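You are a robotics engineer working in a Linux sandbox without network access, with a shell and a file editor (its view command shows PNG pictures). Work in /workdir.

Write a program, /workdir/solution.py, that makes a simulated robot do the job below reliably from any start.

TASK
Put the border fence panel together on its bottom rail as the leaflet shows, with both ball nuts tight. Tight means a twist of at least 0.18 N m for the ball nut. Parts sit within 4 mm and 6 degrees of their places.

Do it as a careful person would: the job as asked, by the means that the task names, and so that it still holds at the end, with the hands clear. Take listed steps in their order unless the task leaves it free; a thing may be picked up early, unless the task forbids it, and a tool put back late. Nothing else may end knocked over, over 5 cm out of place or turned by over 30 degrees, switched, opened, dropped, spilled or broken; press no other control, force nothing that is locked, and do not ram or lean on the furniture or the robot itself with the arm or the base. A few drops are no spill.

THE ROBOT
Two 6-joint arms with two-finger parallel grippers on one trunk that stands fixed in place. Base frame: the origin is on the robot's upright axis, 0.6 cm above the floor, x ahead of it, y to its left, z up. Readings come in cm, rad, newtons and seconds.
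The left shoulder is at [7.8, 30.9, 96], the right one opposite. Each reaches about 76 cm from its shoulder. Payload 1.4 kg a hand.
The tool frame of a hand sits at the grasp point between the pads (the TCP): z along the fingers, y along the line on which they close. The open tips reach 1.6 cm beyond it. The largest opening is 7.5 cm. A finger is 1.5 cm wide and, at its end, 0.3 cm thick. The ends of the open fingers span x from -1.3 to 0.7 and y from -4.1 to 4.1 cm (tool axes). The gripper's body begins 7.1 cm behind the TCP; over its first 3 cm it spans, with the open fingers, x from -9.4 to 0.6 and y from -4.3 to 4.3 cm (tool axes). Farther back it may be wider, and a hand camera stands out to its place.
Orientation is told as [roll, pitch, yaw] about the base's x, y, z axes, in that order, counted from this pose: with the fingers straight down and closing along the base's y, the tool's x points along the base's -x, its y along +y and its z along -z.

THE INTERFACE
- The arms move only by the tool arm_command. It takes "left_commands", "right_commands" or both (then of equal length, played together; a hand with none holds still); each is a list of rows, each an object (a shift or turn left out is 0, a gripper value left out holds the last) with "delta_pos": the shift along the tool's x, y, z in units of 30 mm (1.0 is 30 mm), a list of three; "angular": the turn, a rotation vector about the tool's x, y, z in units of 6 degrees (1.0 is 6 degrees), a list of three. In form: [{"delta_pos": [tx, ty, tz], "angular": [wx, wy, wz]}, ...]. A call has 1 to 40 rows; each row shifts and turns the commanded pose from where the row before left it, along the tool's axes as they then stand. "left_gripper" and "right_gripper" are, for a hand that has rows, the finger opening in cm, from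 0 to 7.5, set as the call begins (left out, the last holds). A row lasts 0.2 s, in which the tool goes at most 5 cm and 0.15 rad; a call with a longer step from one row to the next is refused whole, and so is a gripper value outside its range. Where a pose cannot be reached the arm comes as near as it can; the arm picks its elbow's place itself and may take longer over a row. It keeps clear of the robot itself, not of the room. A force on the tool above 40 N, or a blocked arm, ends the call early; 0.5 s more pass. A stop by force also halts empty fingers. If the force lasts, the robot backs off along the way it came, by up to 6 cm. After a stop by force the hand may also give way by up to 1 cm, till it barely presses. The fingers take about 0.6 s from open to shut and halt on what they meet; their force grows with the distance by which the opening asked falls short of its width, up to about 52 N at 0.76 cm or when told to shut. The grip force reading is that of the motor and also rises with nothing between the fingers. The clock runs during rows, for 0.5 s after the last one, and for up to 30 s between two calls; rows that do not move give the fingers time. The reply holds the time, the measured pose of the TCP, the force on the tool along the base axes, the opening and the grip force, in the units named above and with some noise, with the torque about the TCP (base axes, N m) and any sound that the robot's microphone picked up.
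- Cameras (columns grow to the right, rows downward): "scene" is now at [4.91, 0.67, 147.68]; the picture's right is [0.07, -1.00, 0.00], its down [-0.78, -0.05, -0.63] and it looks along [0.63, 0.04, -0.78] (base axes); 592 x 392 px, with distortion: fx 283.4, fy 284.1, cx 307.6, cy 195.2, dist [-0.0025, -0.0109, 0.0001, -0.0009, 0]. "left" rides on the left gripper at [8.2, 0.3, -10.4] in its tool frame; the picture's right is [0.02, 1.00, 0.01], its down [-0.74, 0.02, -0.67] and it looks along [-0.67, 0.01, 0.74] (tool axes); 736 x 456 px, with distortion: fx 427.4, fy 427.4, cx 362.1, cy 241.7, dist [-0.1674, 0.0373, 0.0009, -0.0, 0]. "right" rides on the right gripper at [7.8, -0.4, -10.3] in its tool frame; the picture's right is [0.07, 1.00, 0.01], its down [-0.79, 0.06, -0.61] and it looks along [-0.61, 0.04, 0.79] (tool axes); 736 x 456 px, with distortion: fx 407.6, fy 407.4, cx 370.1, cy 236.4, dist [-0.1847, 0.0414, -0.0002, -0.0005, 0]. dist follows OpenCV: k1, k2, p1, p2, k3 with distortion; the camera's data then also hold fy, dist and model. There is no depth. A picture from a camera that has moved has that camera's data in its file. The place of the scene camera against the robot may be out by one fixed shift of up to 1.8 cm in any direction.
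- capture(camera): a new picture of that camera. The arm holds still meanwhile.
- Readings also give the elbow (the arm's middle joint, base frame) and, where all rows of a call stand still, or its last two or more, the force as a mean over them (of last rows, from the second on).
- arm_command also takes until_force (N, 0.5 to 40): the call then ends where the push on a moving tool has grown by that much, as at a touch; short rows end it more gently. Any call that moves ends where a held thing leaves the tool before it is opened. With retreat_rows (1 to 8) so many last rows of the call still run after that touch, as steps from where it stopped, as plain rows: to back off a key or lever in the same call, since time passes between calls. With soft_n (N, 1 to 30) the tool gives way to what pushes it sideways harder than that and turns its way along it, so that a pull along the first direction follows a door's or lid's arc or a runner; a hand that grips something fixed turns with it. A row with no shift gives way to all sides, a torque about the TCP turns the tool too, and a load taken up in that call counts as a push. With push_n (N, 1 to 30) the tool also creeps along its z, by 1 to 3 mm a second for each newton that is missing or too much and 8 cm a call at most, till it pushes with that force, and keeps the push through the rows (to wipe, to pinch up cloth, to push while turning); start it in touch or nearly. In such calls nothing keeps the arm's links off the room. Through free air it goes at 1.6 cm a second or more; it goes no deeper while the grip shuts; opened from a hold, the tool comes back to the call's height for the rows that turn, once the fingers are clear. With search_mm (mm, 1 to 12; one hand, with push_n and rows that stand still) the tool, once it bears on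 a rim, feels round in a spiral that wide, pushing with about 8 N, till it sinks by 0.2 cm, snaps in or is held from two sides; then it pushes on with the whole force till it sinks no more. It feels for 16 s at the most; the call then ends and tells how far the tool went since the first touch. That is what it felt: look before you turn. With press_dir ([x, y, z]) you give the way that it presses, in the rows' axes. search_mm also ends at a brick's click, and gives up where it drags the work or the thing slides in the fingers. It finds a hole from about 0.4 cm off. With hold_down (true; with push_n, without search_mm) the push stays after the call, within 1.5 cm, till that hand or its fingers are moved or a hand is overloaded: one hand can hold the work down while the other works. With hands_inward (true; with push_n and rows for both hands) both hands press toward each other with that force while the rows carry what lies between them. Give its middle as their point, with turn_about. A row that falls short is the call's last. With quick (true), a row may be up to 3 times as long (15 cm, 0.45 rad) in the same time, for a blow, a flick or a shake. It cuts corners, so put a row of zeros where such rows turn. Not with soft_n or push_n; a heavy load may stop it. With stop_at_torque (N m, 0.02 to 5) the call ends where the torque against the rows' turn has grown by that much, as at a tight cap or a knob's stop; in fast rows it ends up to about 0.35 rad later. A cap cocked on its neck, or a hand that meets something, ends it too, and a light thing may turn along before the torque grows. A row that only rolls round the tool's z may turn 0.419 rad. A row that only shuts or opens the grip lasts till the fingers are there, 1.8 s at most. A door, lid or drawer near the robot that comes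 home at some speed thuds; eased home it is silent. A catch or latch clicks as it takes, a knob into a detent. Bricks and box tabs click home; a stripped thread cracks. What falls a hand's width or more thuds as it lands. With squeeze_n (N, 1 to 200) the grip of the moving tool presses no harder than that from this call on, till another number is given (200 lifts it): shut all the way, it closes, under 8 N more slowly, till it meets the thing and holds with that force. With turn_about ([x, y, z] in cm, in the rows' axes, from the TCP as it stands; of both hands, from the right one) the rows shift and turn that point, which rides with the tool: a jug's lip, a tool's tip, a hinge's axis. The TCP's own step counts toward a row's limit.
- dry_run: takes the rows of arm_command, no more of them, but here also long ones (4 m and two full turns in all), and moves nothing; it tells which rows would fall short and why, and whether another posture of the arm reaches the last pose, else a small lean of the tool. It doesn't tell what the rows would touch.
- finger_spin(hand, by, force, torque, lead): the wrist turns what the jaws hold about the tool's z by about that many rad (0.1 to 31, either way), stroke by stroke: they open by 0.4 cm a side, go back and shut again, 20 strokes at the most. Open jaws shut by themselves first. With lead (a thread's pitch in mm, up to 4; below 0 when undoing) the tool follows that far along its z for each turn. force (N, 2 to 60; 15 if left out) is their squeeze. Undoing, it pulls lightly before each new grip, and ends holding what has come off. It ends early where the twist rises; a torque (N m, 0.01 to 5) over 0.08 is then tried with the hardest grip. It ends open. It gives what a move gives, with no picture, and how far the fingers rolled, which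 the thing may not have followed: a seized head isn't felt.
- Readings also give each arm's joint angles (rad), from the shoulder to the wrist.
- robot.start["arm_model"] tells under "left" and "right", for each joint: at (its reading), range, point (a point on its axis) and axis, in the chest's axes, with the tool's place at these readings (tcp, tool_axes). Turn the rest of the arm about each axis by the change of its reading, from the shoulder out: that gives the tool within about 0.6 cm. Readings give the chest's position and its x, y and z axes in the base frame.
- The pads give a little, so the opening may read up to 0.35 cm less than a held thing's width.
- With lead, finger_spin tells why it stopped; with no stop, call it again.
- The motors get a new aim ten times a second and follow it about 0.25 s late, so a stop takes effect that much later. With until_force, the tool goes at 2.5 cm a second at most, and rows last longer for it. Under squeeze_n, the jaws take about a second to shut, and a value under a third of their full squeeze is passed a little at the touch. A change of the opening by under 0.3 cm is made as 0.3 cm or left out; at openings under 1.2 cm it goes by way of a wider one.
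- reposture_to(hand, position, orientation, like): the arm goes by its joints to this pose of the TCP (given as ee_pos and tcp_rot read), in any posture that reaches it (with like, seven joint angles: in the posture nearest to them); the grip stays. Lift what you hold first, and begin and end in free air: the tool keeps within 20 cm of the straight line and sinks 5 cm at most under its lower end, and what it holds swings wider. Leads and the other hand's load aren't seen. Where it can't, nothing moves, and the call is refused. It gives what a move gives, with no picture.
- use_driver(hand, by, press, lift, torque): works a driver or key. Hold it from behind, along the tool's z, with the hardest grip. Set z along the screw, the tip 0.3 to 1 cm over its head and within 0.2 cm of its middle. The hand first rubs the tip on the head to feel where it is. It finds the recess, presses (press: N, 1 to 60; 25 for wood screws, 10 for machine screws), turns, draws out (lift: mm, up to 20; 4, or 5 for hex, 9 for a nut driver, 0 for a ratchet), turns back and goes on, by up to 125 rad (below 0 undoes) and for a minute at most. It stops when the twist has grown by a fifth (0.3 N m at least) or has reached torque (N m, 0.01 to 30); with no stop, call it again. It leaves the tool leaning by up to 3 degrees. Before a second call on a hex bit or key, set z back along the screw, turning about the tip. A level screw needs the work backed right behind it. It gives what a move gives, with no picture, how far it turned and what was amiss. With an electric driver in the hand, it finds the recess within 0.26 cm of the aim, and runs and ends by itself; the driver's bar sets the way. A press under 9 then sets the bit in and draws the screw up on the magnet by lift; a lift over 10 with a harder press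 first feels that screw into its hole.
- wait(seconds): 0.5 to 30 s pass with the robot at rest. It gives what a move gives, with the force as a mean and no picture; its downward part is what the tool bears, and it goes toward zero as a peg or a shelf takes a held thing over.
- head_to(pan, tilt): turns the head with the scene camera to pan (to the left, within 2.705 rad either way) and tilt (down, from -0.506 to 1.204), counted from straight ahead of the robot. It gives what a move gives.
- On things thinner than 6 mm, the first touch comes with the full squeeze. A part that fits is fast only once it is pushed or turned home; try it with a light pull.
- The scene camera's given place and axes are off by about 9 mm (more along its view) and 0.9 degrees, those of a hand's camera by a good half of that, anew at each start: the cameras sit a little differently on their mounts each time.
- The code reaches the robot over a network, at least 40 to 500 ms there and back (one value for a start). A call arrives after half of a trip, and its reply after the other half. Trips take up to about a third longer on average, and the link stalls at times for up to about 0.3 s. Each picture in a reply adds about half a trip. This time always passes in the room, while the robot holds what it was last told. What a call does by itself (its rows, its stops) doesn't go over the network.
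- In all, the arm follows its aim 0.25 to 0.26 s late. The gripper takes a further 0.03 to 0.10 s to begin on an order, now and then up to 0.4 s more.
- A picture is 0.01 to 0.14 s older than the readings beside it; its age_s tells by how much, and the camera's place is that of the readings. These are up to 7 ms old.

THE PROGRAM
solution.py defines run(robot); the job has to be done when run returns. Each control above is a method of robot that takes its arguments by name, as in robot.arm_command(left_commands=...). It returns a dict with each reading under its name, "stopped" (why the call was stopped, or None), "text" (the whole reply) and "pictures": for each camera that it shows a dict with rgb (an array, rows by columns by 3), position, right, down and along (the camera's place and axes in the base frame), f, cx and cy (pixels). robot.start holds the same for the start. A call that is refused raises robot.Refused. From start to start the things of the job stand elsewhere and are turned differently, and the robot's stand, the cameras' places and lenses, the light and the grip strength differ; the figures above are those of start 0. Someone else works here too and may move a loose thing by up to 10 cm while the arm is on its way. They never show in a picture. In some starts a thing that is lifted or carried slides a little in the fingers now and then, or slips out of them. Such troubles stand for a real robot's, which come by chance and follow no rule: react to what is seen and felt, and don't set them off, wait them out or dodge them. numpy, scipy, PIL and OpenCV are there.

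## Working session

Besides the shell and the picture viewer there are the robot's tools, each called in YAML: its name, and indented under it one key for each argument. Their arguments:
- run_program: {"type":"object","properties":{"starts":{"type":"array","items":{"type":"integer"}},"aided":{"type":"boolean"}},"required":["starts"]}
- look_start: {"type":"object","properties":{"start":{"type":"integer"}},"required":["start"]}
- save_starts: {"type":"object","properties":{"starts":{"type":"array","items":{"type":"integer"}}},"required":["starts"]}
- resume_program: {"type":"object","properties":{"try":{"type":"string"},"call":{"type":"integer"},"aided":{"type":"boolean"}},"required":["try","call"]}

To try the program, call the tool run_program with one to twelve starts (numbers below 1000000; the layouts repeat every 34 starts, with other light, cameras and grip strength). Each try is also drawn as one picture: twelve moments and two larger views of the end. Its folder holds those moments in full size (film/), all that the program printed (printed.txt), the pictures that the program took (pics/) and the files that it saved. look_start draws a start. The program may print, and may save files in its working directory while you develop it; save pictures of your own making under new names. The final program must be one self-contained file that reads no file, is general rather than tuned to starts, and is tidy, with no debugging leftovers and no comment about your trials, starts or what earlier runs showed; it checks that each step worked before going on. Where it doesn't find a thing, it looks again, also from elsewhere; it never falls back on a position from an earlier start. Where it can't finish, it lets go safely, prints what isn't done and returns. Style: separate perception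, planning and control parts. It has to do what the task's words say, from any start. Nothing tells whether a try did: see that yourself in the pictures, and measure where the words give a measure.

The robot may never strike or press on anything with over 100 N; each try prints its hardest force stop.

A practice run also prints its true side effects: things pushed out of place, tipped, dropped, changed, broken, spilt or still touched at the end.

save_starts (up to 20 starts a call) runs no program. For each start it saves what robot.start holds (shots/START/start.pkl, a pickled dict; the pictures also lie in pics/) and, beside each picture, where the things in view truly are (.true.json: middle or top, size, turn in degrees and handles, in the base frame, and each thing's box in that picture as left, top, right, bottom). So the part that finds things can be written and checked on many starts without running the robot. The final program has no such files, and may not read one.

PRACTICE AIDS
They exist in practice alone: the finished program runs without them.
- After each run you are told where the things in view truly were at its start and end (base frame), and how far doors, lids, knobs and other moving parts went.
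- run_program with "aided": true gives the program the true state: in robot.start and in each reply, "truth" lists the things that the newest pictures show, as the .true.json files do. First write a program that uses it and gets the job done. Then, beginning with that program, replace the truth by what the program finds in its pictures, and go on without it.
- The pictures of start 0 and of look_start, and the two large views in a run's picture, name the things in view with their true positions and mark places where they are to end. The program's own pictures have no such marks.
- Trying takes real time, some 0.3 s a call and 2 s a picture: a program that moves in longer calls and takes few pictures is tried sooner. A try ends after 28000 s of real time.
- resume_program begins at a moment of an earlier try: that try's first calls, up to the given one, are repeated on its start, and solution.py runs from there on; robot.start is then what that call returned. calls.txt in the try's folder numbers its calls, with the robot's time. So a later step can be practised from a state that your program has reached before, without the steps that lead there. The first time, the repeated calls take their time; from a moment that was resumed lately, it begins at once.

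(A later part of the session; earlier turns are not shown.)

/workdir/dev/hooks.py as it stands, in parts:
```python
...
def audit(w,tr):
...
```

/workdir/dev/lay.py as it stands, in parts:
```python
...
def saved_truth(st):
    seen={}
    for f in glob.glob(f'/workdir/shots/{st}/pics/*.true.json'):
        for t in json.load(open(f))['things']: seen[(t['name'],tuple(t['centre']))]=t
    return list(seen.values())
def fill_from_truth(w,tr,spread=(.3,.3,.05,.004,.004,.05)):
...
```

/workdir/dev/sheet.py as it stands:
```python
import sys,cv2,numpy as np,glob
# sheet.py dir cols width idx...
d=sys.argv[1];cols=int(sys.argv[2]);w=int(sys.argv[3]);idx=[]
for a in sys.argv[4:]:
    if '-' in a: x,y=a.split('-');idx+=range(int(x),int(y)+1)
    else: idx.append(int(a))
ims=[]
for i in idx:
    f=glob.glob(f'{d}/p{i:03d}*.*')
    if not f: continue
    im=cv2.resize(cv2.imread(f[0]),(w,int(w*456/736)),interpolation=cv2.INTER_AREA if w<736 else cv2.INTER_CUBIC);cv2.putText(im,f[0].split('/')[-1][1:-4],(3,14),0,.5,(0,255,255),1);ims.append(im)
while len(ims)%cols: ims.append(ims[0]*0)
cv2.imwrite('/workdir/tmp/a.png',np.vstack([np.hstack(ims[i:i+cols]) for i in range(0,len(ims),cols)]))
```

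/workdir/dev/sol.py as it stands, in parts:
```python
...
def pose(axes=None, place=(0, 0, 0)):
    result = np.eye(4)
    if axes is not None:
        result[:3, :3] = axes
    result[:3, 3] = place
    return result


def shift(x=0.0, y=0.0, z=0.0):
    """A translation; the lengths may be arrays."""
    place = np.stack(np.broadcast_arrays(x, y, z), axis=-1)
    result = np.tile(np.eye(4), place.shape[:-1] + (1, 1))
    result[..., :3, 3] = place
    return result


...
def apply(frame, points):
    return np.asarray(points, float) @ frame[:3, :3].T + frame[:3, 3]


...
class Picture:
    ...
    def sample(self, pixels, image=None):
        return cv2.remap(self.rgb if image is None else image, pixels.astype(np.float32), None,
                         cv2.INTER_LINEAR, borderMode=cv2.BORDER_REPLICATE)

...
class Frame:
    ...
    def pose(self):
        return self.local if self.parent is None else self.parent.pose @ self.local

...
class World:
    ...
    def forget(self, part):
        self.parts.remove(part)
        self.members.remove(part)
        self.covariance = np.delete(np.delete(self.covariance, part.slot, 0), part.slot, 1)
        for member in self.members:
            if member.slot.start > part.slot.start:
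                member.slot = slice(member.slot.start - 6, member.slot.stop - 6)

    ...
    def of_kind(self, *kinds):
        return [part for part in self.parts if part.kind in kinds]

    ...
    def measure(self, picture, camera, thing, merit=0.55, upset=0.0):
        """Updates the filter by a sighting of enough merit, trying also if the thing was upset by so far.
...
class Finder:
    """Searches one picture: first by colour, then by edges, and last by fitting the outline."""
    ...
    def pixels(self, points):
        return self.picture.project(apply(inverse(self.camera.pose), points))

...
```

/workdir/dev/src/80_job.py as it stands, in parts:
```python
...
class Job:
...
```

run_program:
  starts: [0,6,13]

```text
start 0: the program ran to its end; ended at 130 s after 39 calls; force stops 0; side effects: none; picture: runs/021_start0/film.png
truly, at the start (base frame, cm): bottom rail middle [50.9, -12.8, 75.2], turned -84.0 degrees; picket shoe middle [30.6, 14.3, 74.2], turned 107.0 degrees; plain picket middle [50.2, 31.3, 83.9], turned 109.0 degrees; bud finial middle [70.7, -47.1, 77.2], turned 152.0 degrees; picket shoe middle [34.0, 2.3, 74.2], turned 1.0 degrees; twisted picket middle [54.0, 27.0, 84.9], turned 108.0 degrees; bud finial middle [45.7, -62.2, 76.4], turned -165.0 degrees; picket shoe middle [37.2, -5.4, 74.2], turned 144.0 degrees; twisted picket middle [55.7, 21.5, 84.9], turned -78.0 degrees; bud finial middle [57.5, -42.0, 77.2], turned -157.0 degrees; picket shoe middle [46.5, 30.4, 75.1], turned -1.0 degrees; plain picket middle [57.5, 16.1, 83.9], turned 107.0 degrees; bud finial middle [40.1, -19.7, 76.4], turned 176.0 degrees; end post middle [44.7, 25.1, 83.2], turned -161.0 degrees; end post middle [47.1, 17.6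, 83.2], turned -72.0 degrees; punched top rail middle [59.0, -36.2, 75.5], turned -143.0 degrees
truly, at the end (base frame, cm): bottom rail middle [50.9, -12.8, 75.2], turned -84.0 degrees; picket shoe middle [30.6, 14.3, 74.2], turned 107.0 degrees; plain picket middle [50.2, 31.3, 83.9], turned 109.0 degrees; bud finial middle [70.7, -47.1, 77.2], turned 152.0 degrees; picket shoe middle [34.0, 2.3, 74.2], turned 1.0 degrees; twisted picket middle [54.0, 27.0, 84.9], turned 108.0 degrees; picket shoe middle [37.2, -5.4, 74.2], turned 144.0 degrees; twisted picket middle [55.7, 21.5, 84.9], turned -78.0 degrees; bud finial middle [57.5, -42.0, 77.2], turned -157.0 degrees; picket shoe middle [46.5, 30.4, 75.1], turned -1.0 degrees; plain picket middle [57.5, 16.1, 83.9], turned 107.0 degrees; bud finial middle [40.1, -19.7, 76.4], turned 176.0 degrees; end post middle [44.7, 25.1, 83.2], turned -161.0 degrees; end post middle [47.1, 17.6, 83.2], turned -72.0 degrees; punched top rail middle [59.0, -36.2, 75.5], turned -143.0 degrees; ball nut middle [66.6, -20.9, 74.8], turned 65.0 degrees

start 6: the program ran to its end; ended at 196 s after 39 calls; force stops 0; side effects: none; picture: runs/021_start6/film.png
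truly, at the start (base frame, cm): bottom rail middle [46.8, -0.5, 76.4], turned -92.0 degrees; picket shoe middle [49.0, 18.5, 76.0], turned -108.0 degrees; plain picket middle [50.0, 41.8, 85.5], turned -2.0 degrees; bud finial middle [49.9, -18.8, 77.6], turned 88.0 degrees; picket shoe middle [42.3, 23.4, 76.3], turned 111.0 degrees; twisted picket middle [50.4, 35.9, 86.5], turned 8.0 degrees; bud finial middle [55.9, -30.7, 78.5], turned 8.0 degrees; picket shoe middle [43.6, 42.8, 76.3], turned -155.0 degrees; twisted picket middle [50.7, 29.9, 86.5], turned -89.0 degrees; bud finial middle [40.8, -31.2, 78.5], turned -60.0 degrees; picket shoe middle [54.4, 34.4, 76.3], turned 93.0 degrees; plain picket middle [51.1, 24.0, 85.5], turned 4.0 degrees; bud finial middle [34.7, -8.5, 77.6], turned 177.0 degrees; end post middle [40.6, 36.4, 84.7], turned 5.0 degrees; end post middle [41.1, 28.2, 84.7], turned 95.0 degrees; punched top rail middle [44.7, -23.7, 76.9], turned -6.0 degrees
truly, at the end (base frame, cm): bottom rail middle [46.8, -0.5, 76.4], turned -92.0 degrees; picket shoe middle [49.0, 18.5, 76.0], turned -108.0 degrees; bud finial middle [49.9, -18.8, 77.6], turned 88.0 degrees; picket shoe middle [42.3, 23.4, 76.3], turned 111.0 degrees; twisted picket middle [50.4, 35.9, 86.5], turned 8.0 degrees; bud finial middle [55.9, -30.7, 78.5], turned 8.0 degrees; picket shoe middle [43.6, 42.8, 76.3], turned -155.0 degrees; twisted picket middle [50.7, 29.9, 86.5], turned -89.0 degrees; bud finial middle [40.8, -31.2, 78.5], turned -60.0 degrees; picket shoe middle [54.4, 34.4, 76.3], turned 93.0 degrees; plain picket middle [51.1, 24.0, 85.5], turned 4.0 degrees; bud finial middle [34.7, -8.5, 77.6], turned 177.0 degrees; end post middle [40.6, 36.4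, 84.7], turned 5.0 degrees; end post middle [41.1, 28.2, 84.7], turned 95.0 degrees; punched top rail middle [44.7, -23.7, 76.9], turned -6.0 degrees; ball nut middle [59.0, -45.7, 76.1], turned -162.0 degrees

start 13: the program ran to its end; ended at 169 s after 36 calls; force stops 0; side effects: none; picture: runs/021_start13/film.png
truly, at the start (base frame, cm): bottom rail middle [39.5, -2.0, 75.5], turned -86.0 degrees; picket shoe middle [27.3, 22.5, 75.5], turned 35.0 degrees; plain picket middle [48.3, 42.9, 84.8], turned 7.0 degrees; bud finial middle [25.8, -36.6, 77.6], turned 119.0 degrees; picket shoe middle [46.9, 20.1, 75.5], turned 177.0 degrees; twisted picket middle [48.5, 36.8, 85.9], turned 177.0 degrees; bud finial middle [29.6, -16.5, 76.8], turned -19.0 degrees; picket shoe middle [21.6, 38.6, 74.5], turned 128.0 degrees; twisted picket middle [48.7, 30.7, 85.9], turned -173.0 degrees; bud finial middle [38.8, -34.5, 77.6], turned -23.0 degrees; picket shoe middle [22.9, 47.8, 75.0], turned 146.0 degrees; plain picket middle [48.9, 24.6, 84.8], turned 92.0 degrees; bud finial middle [44.8, -40.6, 77.6], turned 54.0 degrees; end post middle [38.4, 37.6, 84.0], turned 94.0 degrees; end post middle [38.7, 29.2, 84.0], turned 92.0 degrees; punched top rail middle [41.1, -26.0, 76.1], turned -177.0 degrees
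truly, at the end (base frame, cm): bottom rail middle [39.5, -2.0, 75.5], turned -86.0 degrees; picket shoe middle [27.3, 22.5, 75.5], turned 35.0 degrees; plain picket middle [48.3, 42.9, 84.8], turned 7.0 degrees; bud finial middle [25.8, -36.6, 77.6], turned 119.0 degrees; picket shoe middle [46.9, 20.1, 75.5], turned 177.0 degrees; twisted picket middle [48.5, 36.8, 85.9], turned 177.0 degrees; bud finial middle [29.6, -16.5, 76.8], turned -19.0 degrees; picket shoe middle [21.6, 38.6, 74.5], turned 128.0 degrees; twisted picket middle [48.7, 30.7, 85.9], turned -173.0 degrees; bud finial middle [38.8, -34.5, 77.6], turned -23.0 degrees; picket shoe middle [22.9, 47.8, 75.0], turned 146.0 degrees; plain picket middle [48.9, 24.6, 84.8], turned 92.0 degrees; bud finial middle [44.8, -40.6, 77.6], turned 54.0 degrees; end post middle [38.4, 37.6, 84.0], turned 94.0 degrees; end post middle [38.7, 29.2, 84.0], turned 92.0 degrees; punched top rail middle [41.1, -26.0, 76.1], turned -177.0 degrees
```

```bash
cd /workdir/runs
grep -h AUDIT 021*/log.txt; cut -c1-230 021_start6/log.txt; python3 ../dev/sheet.py 021_start6 3 620 2-4 9-17
```

```text
[39 130] AUDIT k 0.985/0.988 worst 0.3; MISS twisted picket [56. 22.]; +nut[ 66. -21.] 79; +picket[61. 19.] 0; +nut[ 36. -32.] 78
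[36 168] AUDIT k 1.051/1.050 worst 0.4; MISS plain picket [48. 43.]; bud finial lean 2/0 dyaw 9; MISS picket shoe [22. 39.]; MISS twisted picket [49. 31.]; MISS bud finial [ 39. -34.]; MISS picket shoe [23. 48.]; MISS bud finial [ 45. -41.]; +shoe[63. 10.] 0; +shoe[61.  0.] 0; +finial[ 26. -37.] 1; +finial[ 25. -37.] 1; +nut[ 20. -26.] 79; +picket[49. 25.] 0; +picket[61. 10.] 90; +nut[ 37. -45.] 79
[39 196] AUDIT k 1.024/1.025 worst 0.9; picket shoe lean 171/0 dyaw 9; +nut[ 39. -18.] 80; +nut[ 59. -46.] 79
[4 12] pic 0 scene bo:0.83/12 !le:0.81/7 ba:0.65/3 bo:0.92/9 !po:0.77/1 !po:0.68/2 !pl:0.99/1 !pl:0.97/1 !tw:0.95/1 !tw:0.99/1 pu:0.90/8 !fi:0.95/1 !fi:0.87/0 !fi:0.86/0 !fi:0.75/1 !nu:0.94/0 !sh:0.86/1 !nu:0.87/0 !nu:0.75/0 !sh:0
[6 19] pic 1 left hand:0.73/5
[9 27] pic 2 left bo:0.97/5 hand:0.91/3 ba:0.73/3 sh:0.93/17
[12 36] pic 3 left bo:0.91/3 hand:0.84/1 sh:0.85/1
[15 49] pic 4 left bo:0.88/9 hand:0.90/1 ba:0.77/0 pu:0.85/6 fi:0.71/9 fi:0.71/2
[18 66] pic 5 right hand:0.79/5
[21 74] pic 6 right bo:0.91/7 hand:0.85/2 pu:0.93/5 sh:0.78/5 fi:0.76/1 fi:0.81/1
[24 96] pic 7 right bo:0.94/8 hand:0.90/3 pu:0.75/1 !sh:0.63/4 fi:1.00/3
[27 130] pic 8 right bo:0.91/12 hand:0.95/1 !bo:0.73/16 pu:0.93/7 sh:0.83/10 nu:0.88/3 sh:0.77/2
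[30 166] pic 9 left bo:0.81/3 !ba:0.64/1 !sh:0.50/1 po:0.84/4 pl:0.91/4 tw:0.87/14 sh:0.95/8 sh:0.93/10
[33 177] pic 10 left bo:0.99/1 ba:0.80/6 sh:0.77/5 po:0.99/6 pl:0.90/2 sh:0.81/14 po:0.91/9
[36 187] pic 11 left bo:0.85/3 ba:0.78/4 sh:0.94/7 sh:0.91/6 po:0.93/7 po:0.86/7 pl:0.97/3 tw:0.92/3
[39 196] pic 12 right bo:0.94/8 bo:1.00/15 pu:0.95/12 fi:0.90/3 nu:0.82/1 fi:0.83/0 nu:0.98/0
[39 196] CHECKPOINT prepared real 314s
[39 196] AUDIT k 1.024/1.025 worst 0.9; picket shoe lean 171/0 dyaw 9; +nut[ 39. -18.] 80; +nut[ 59. -46.] 79
```

View /workdir/tmp/a.png

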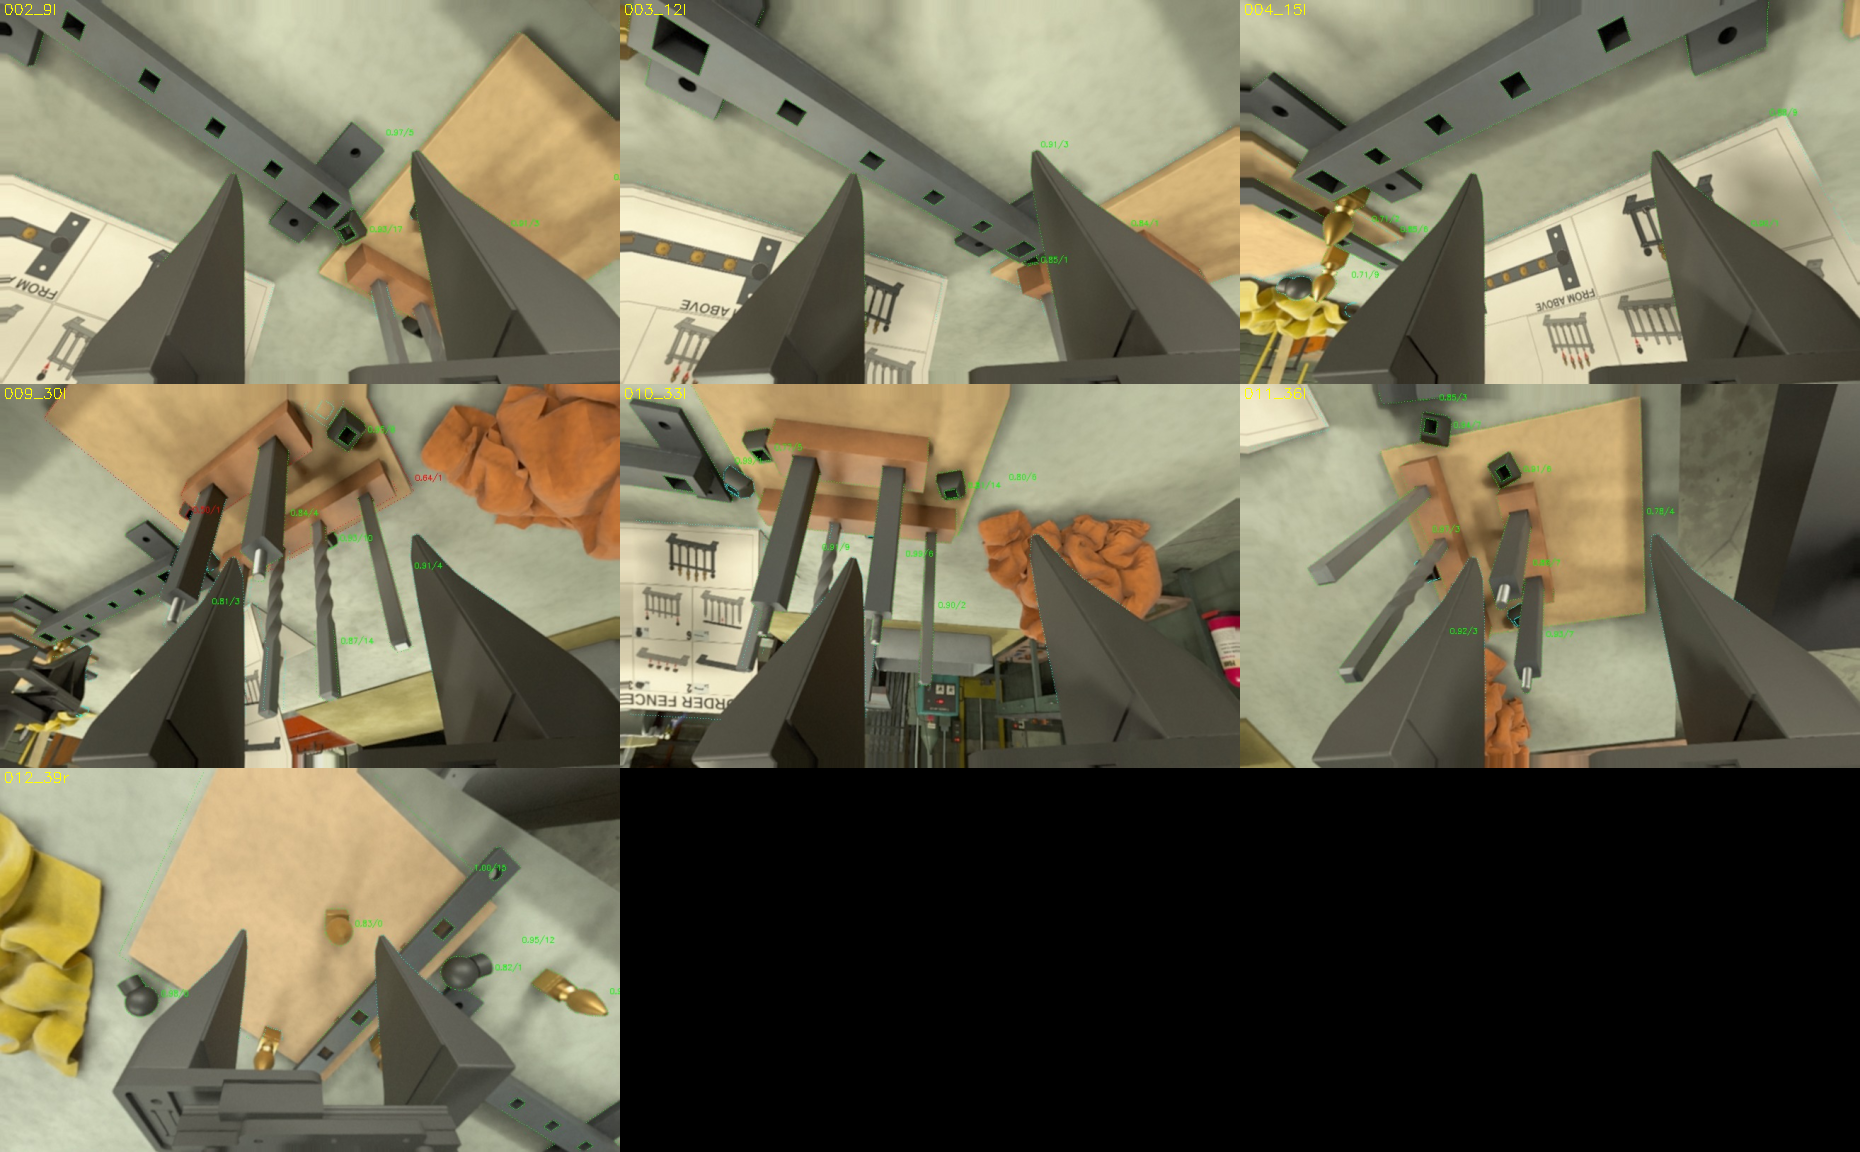

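```bash
cd /workdir/runs; cut -c1-200 021_start13/log.txt | sed -n 3,12p;  cut -c1-200 021_start0/log.txt | sed -n 3,13p; python3 ../dev/sheet.py 021_start13 3 620 0 2 3 4 6 7 8 9 10
```

```text
[9 28] pic 2 left bo:0.86/19 hand:0.88/2 ba:0.84/3 sh:0.96/0 sh:0.90/3
[12 39] pic 3 left bo:0.92/6 hand:0.91/2 !bo:0.21/0
[15 54] pic 4 left bo:0.83/6 hand:0.87/1 !ba:0.65/3 sh:0.93/12 sh:0.89/11 sh:0.70/12
[18 71] pic 5 right hand:0.84/13
[21 78] pic 6 right bo:0.90/1 hand:0.96/5 !bo:0.53/8 pu:0.89/6 fi:0.91/1 fi:0.90/23 fi:0.83/1 fi:0.76/19 nu:0.93/0
[24 96] pic 7 right bo:0.90/7 hand:0.81/2 !bo:0.37/9 pu:0.95/5 pl:0.75/2 pl:0.69/8
[27 129] pic 8 right bo:0.90/2 hand:0.83/1 !bo:0.51/12 pu:0.84/23 fi:0.84/0 tw:0.78/10
[30 155] pic 9 left bo:1.00/3 po:0.99/2 po:0.94/3 tw:0.95/3
[33 161] pic 10 left ba:0.93/3 po:0.88/10
[36 168] pic 11 right !bo:0.66/2 !pu:0.65/7 nu:1.00/1
[9 25] pic 2 left bo:0.95/1 hand:0.93/2 ba:0.93/3 sh:1.00/2 sh:1.00/2 sh:0.91/2
[12 34] pic 3 left bo:0.96/4 hand:0.94/1 ba:0.85/10
[15 46] pic 4 left bo:0.95/2 hand:0.91/1 ba:0.99/0 sh:0.99/5 sh:1.00/6 sh:0.90/4
[18 59] pic 5 right hand:0.76/5
[21 66] pic 6 right bo:0.98/3 hand:0.98/2 bo:1.00/0 pu:0.96/13 sh:0.89/1 fi:0.98/4 nu:0.98/2
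[24 88] pic 7 right bo:0.98/1 hand:0.96/2 bo:0.97/1 pu:0.97/15 nu:0.98/2
[27 95] pic 8 right bo:0.97/4 hand:0.93/1 ba:0.93/10 pu:0.88/6
[30 105] pic 9 left bo:0.85/2 !ba:0.58/3 po:0.90/4 po:0.85/3 pl:0.95/1 sh:0.99/12
[33 113] pic 10 left bo:0.97/6 ba:0.80/7 po:0.92/9 po:0.93/2 pl:0.96/1 pl:0.94/4 tw:0.91/5 tw:0.89/1
[36 123] pic 11 right bo:0.99/3 bo:0.96/1 pu:0.97/2 fi:0.98/4
[39 130] pic 12 right bo:0.96/2 bo:0.94/0 pu:0.99/0 fi:0.93/1 fi:0.86/1 nu:0.97/2
```

View /workdir/tmp/a.png

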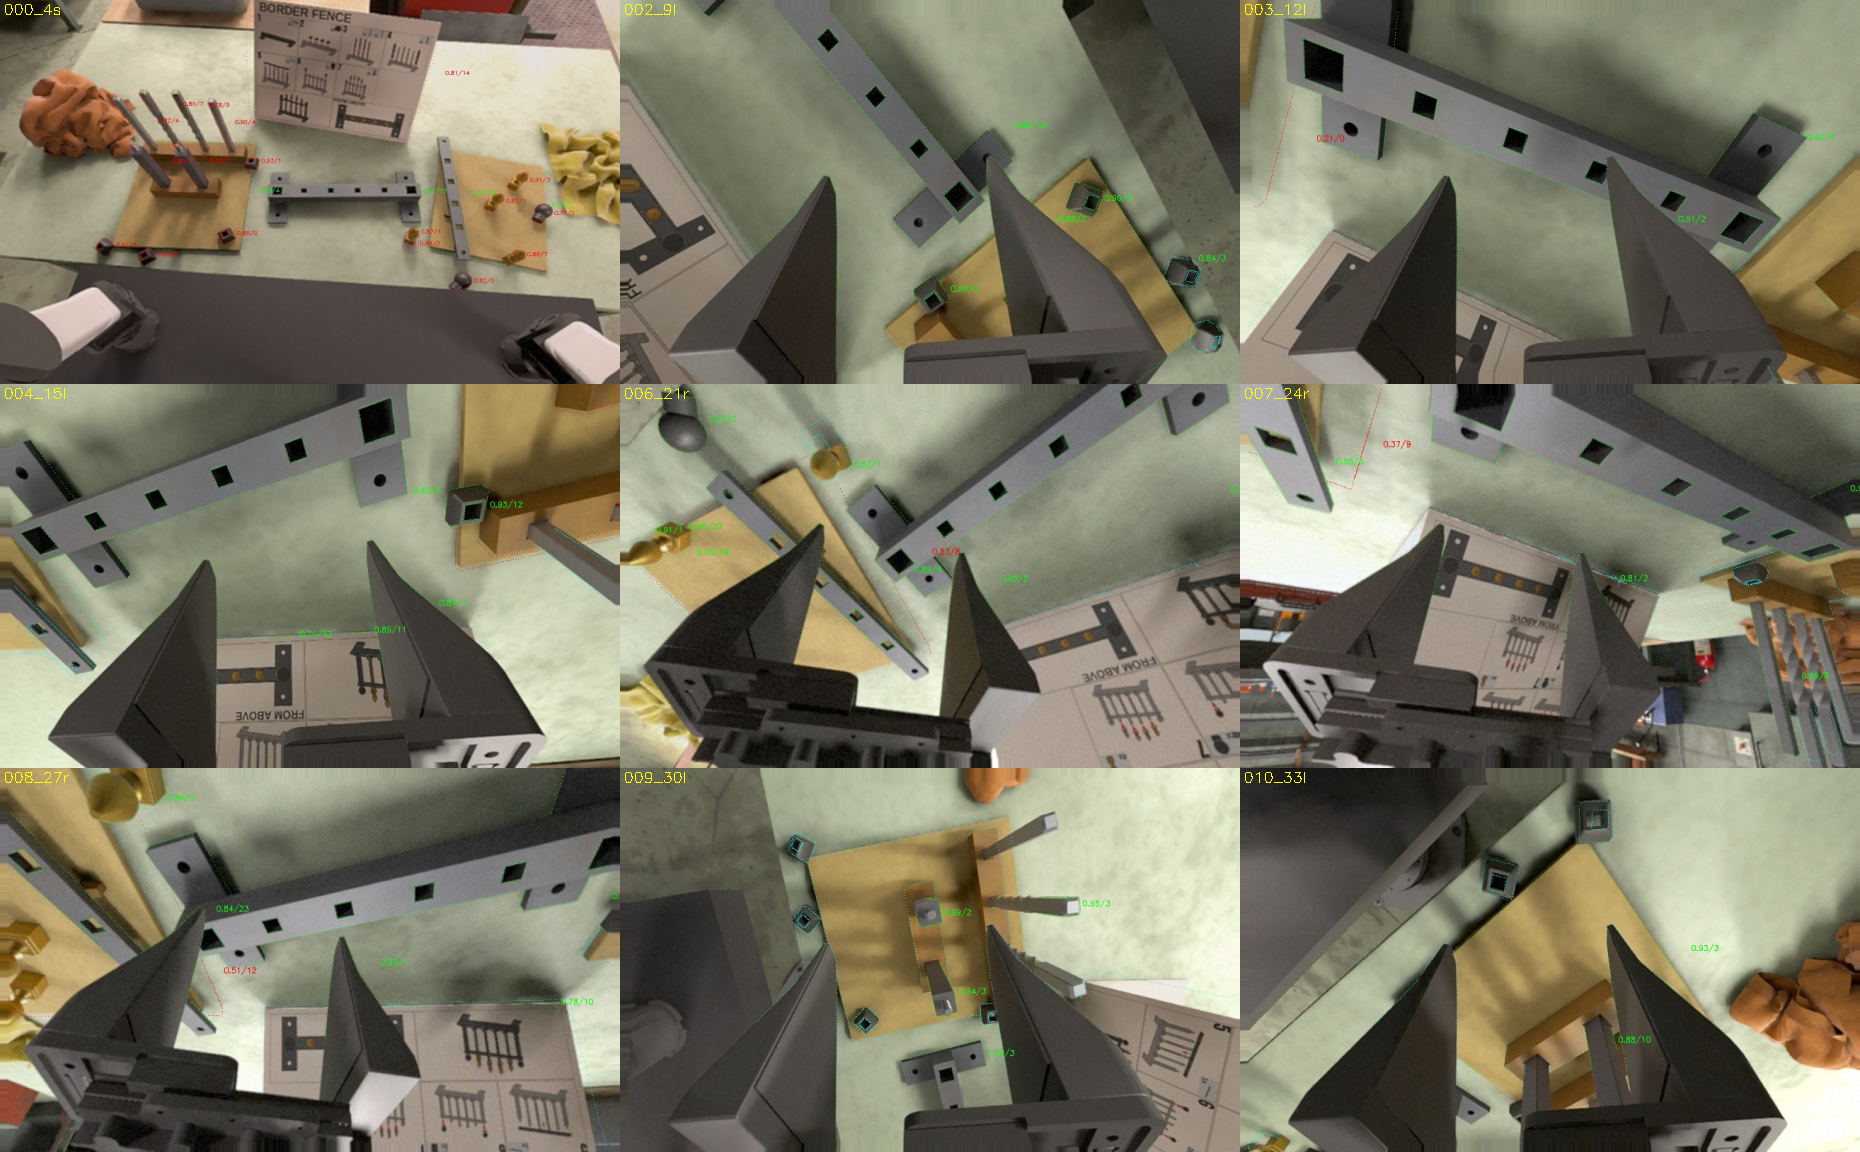

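```bash
cd /workdir/dev; export OMP_NUM_THREADS=1; cat > t8.py <<'E'
from g1 import *
ims=[]
for st in (0,1,2,3,5,6,7,8,9,13,21,10):
    w,pic=scene_of(st);fill_from_truth(w,saved_truth(st),(.03,.03,.03,.001,.001,.01));w.covariance[:7]*=1e-3;w.covariance[:,:7]*=1e-3
    for p in w.of_kind(LEAFLET):w.forget(p)
    for p in w.of_kind(BOTTOM_RAIL)+w.of_kind(*BARS,TOP_RAIL,SHOE,FINIAL): w.measure(pic,w.head,p)
    f=Finder(w,pic,w.head);o=[]
    for c in (w.of_kind(RACK)[0].pose,w.rail.pose@shift(33,3)):
        xs,ys=np.meshgrid(np.arange(-25,25,.1),np.arange(25,-25,-.1));px=f.pixels(apply(c,np.stack([xs,ys,0*xs+.6],-1)))
        m=(pic.sample(px,f.masks['wood'].astype(np.float32))>.5).astype(np.uint8);m=cv2.morphologyEx(m,cv2.MORPH_OPEN,np.ones((9,9)))
        rgb=pic.sample(px);ims.append(cv2.resize(rgb[:,:,::-1].astype(np.uint8),(300,300),interpolation=cv2.INTER_AREA))
        g=cv2.GaussianBlur((rgb[...,0]-rgb[...,2])/(rgb[...,0]+rgb[...,2]+1),(0,0),2);best=(0,)
        for a in np.arange(-35,35,.5):
            r=cv2.warpAffine(g,cv2.getRotationMatrix2D((250,250),a,1),(500,500),borderMode=cv2.BORDER_REPLICATE)
            dx=np.diff(r[170:330],axis=1).mean(0);dy=np.diff(r[:,170:330],axis=0).mean(1)
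            e=[dx[:200].argmax(),300+dx[300:].argmin(),dy[:200].argmax(),300+dy[300:].argmin()]
            s=-dx[e[1]]+dy[e[2]]-dy[e[3]]
            if s>best[0]: best=s,(e[1]-np.flatnonzero((dx[1:-1]>.45*dx[e[0]])&(dx[1:-1]>dx[2:]))[0]-1)/10,(e[3]-e[2])/10
        o+=[np.array(best[1:]),np.array(best[1:])/w.size]
    print(st,'%.3f'%w.size,*o)
E
python3 t8.py
```

```text
0 0.988 [25.8 28. ] [26.13 28.35] [26.  27.5] [26.33 27.85]
1 1.034 [27.4 25.1] [26.49 24.27] [27.6 27.7] [26.68 26.78]
2 1.019 [26.8 25.2] [26.31 24.74] [28.2 29.8] [27.68 29.25]
3 0.938 [24.6 31.9] [26.24 34.03] [24.9 27.3] [26.56 29.12]
5 0.991 [26.1 23.8] [26.35 24.03] [25.9 28.2] [26.15 28.47]
6 1.025 [27.  29.2] [26.34 28.49] [29.4 27.2] [28.68 26.54]
7 0.959 [25.3 27. ] [26.37 28.14] [27.9 28.2] [29.08 29.39]
8 1.041 [27.6 29.5] [26.52 28.35] [26.2 30.5] [25.18 29.31]
9 1.028 [27.  25.1] [26.26 24.41] [26.1 26.6] [25.39 25.87]
13 1.050 [27.5 25.6] [26.19 24.38] [24.4 27.9] [23.24 26.57]
21 1.000 [26.3 28. ] [26.3 28. ] [25.1 29.4] [25.1 29.4]
10 1.016 [26.9 28.6] [26.49 28.16] [26.2 27.7] [25.8  27.27]
```

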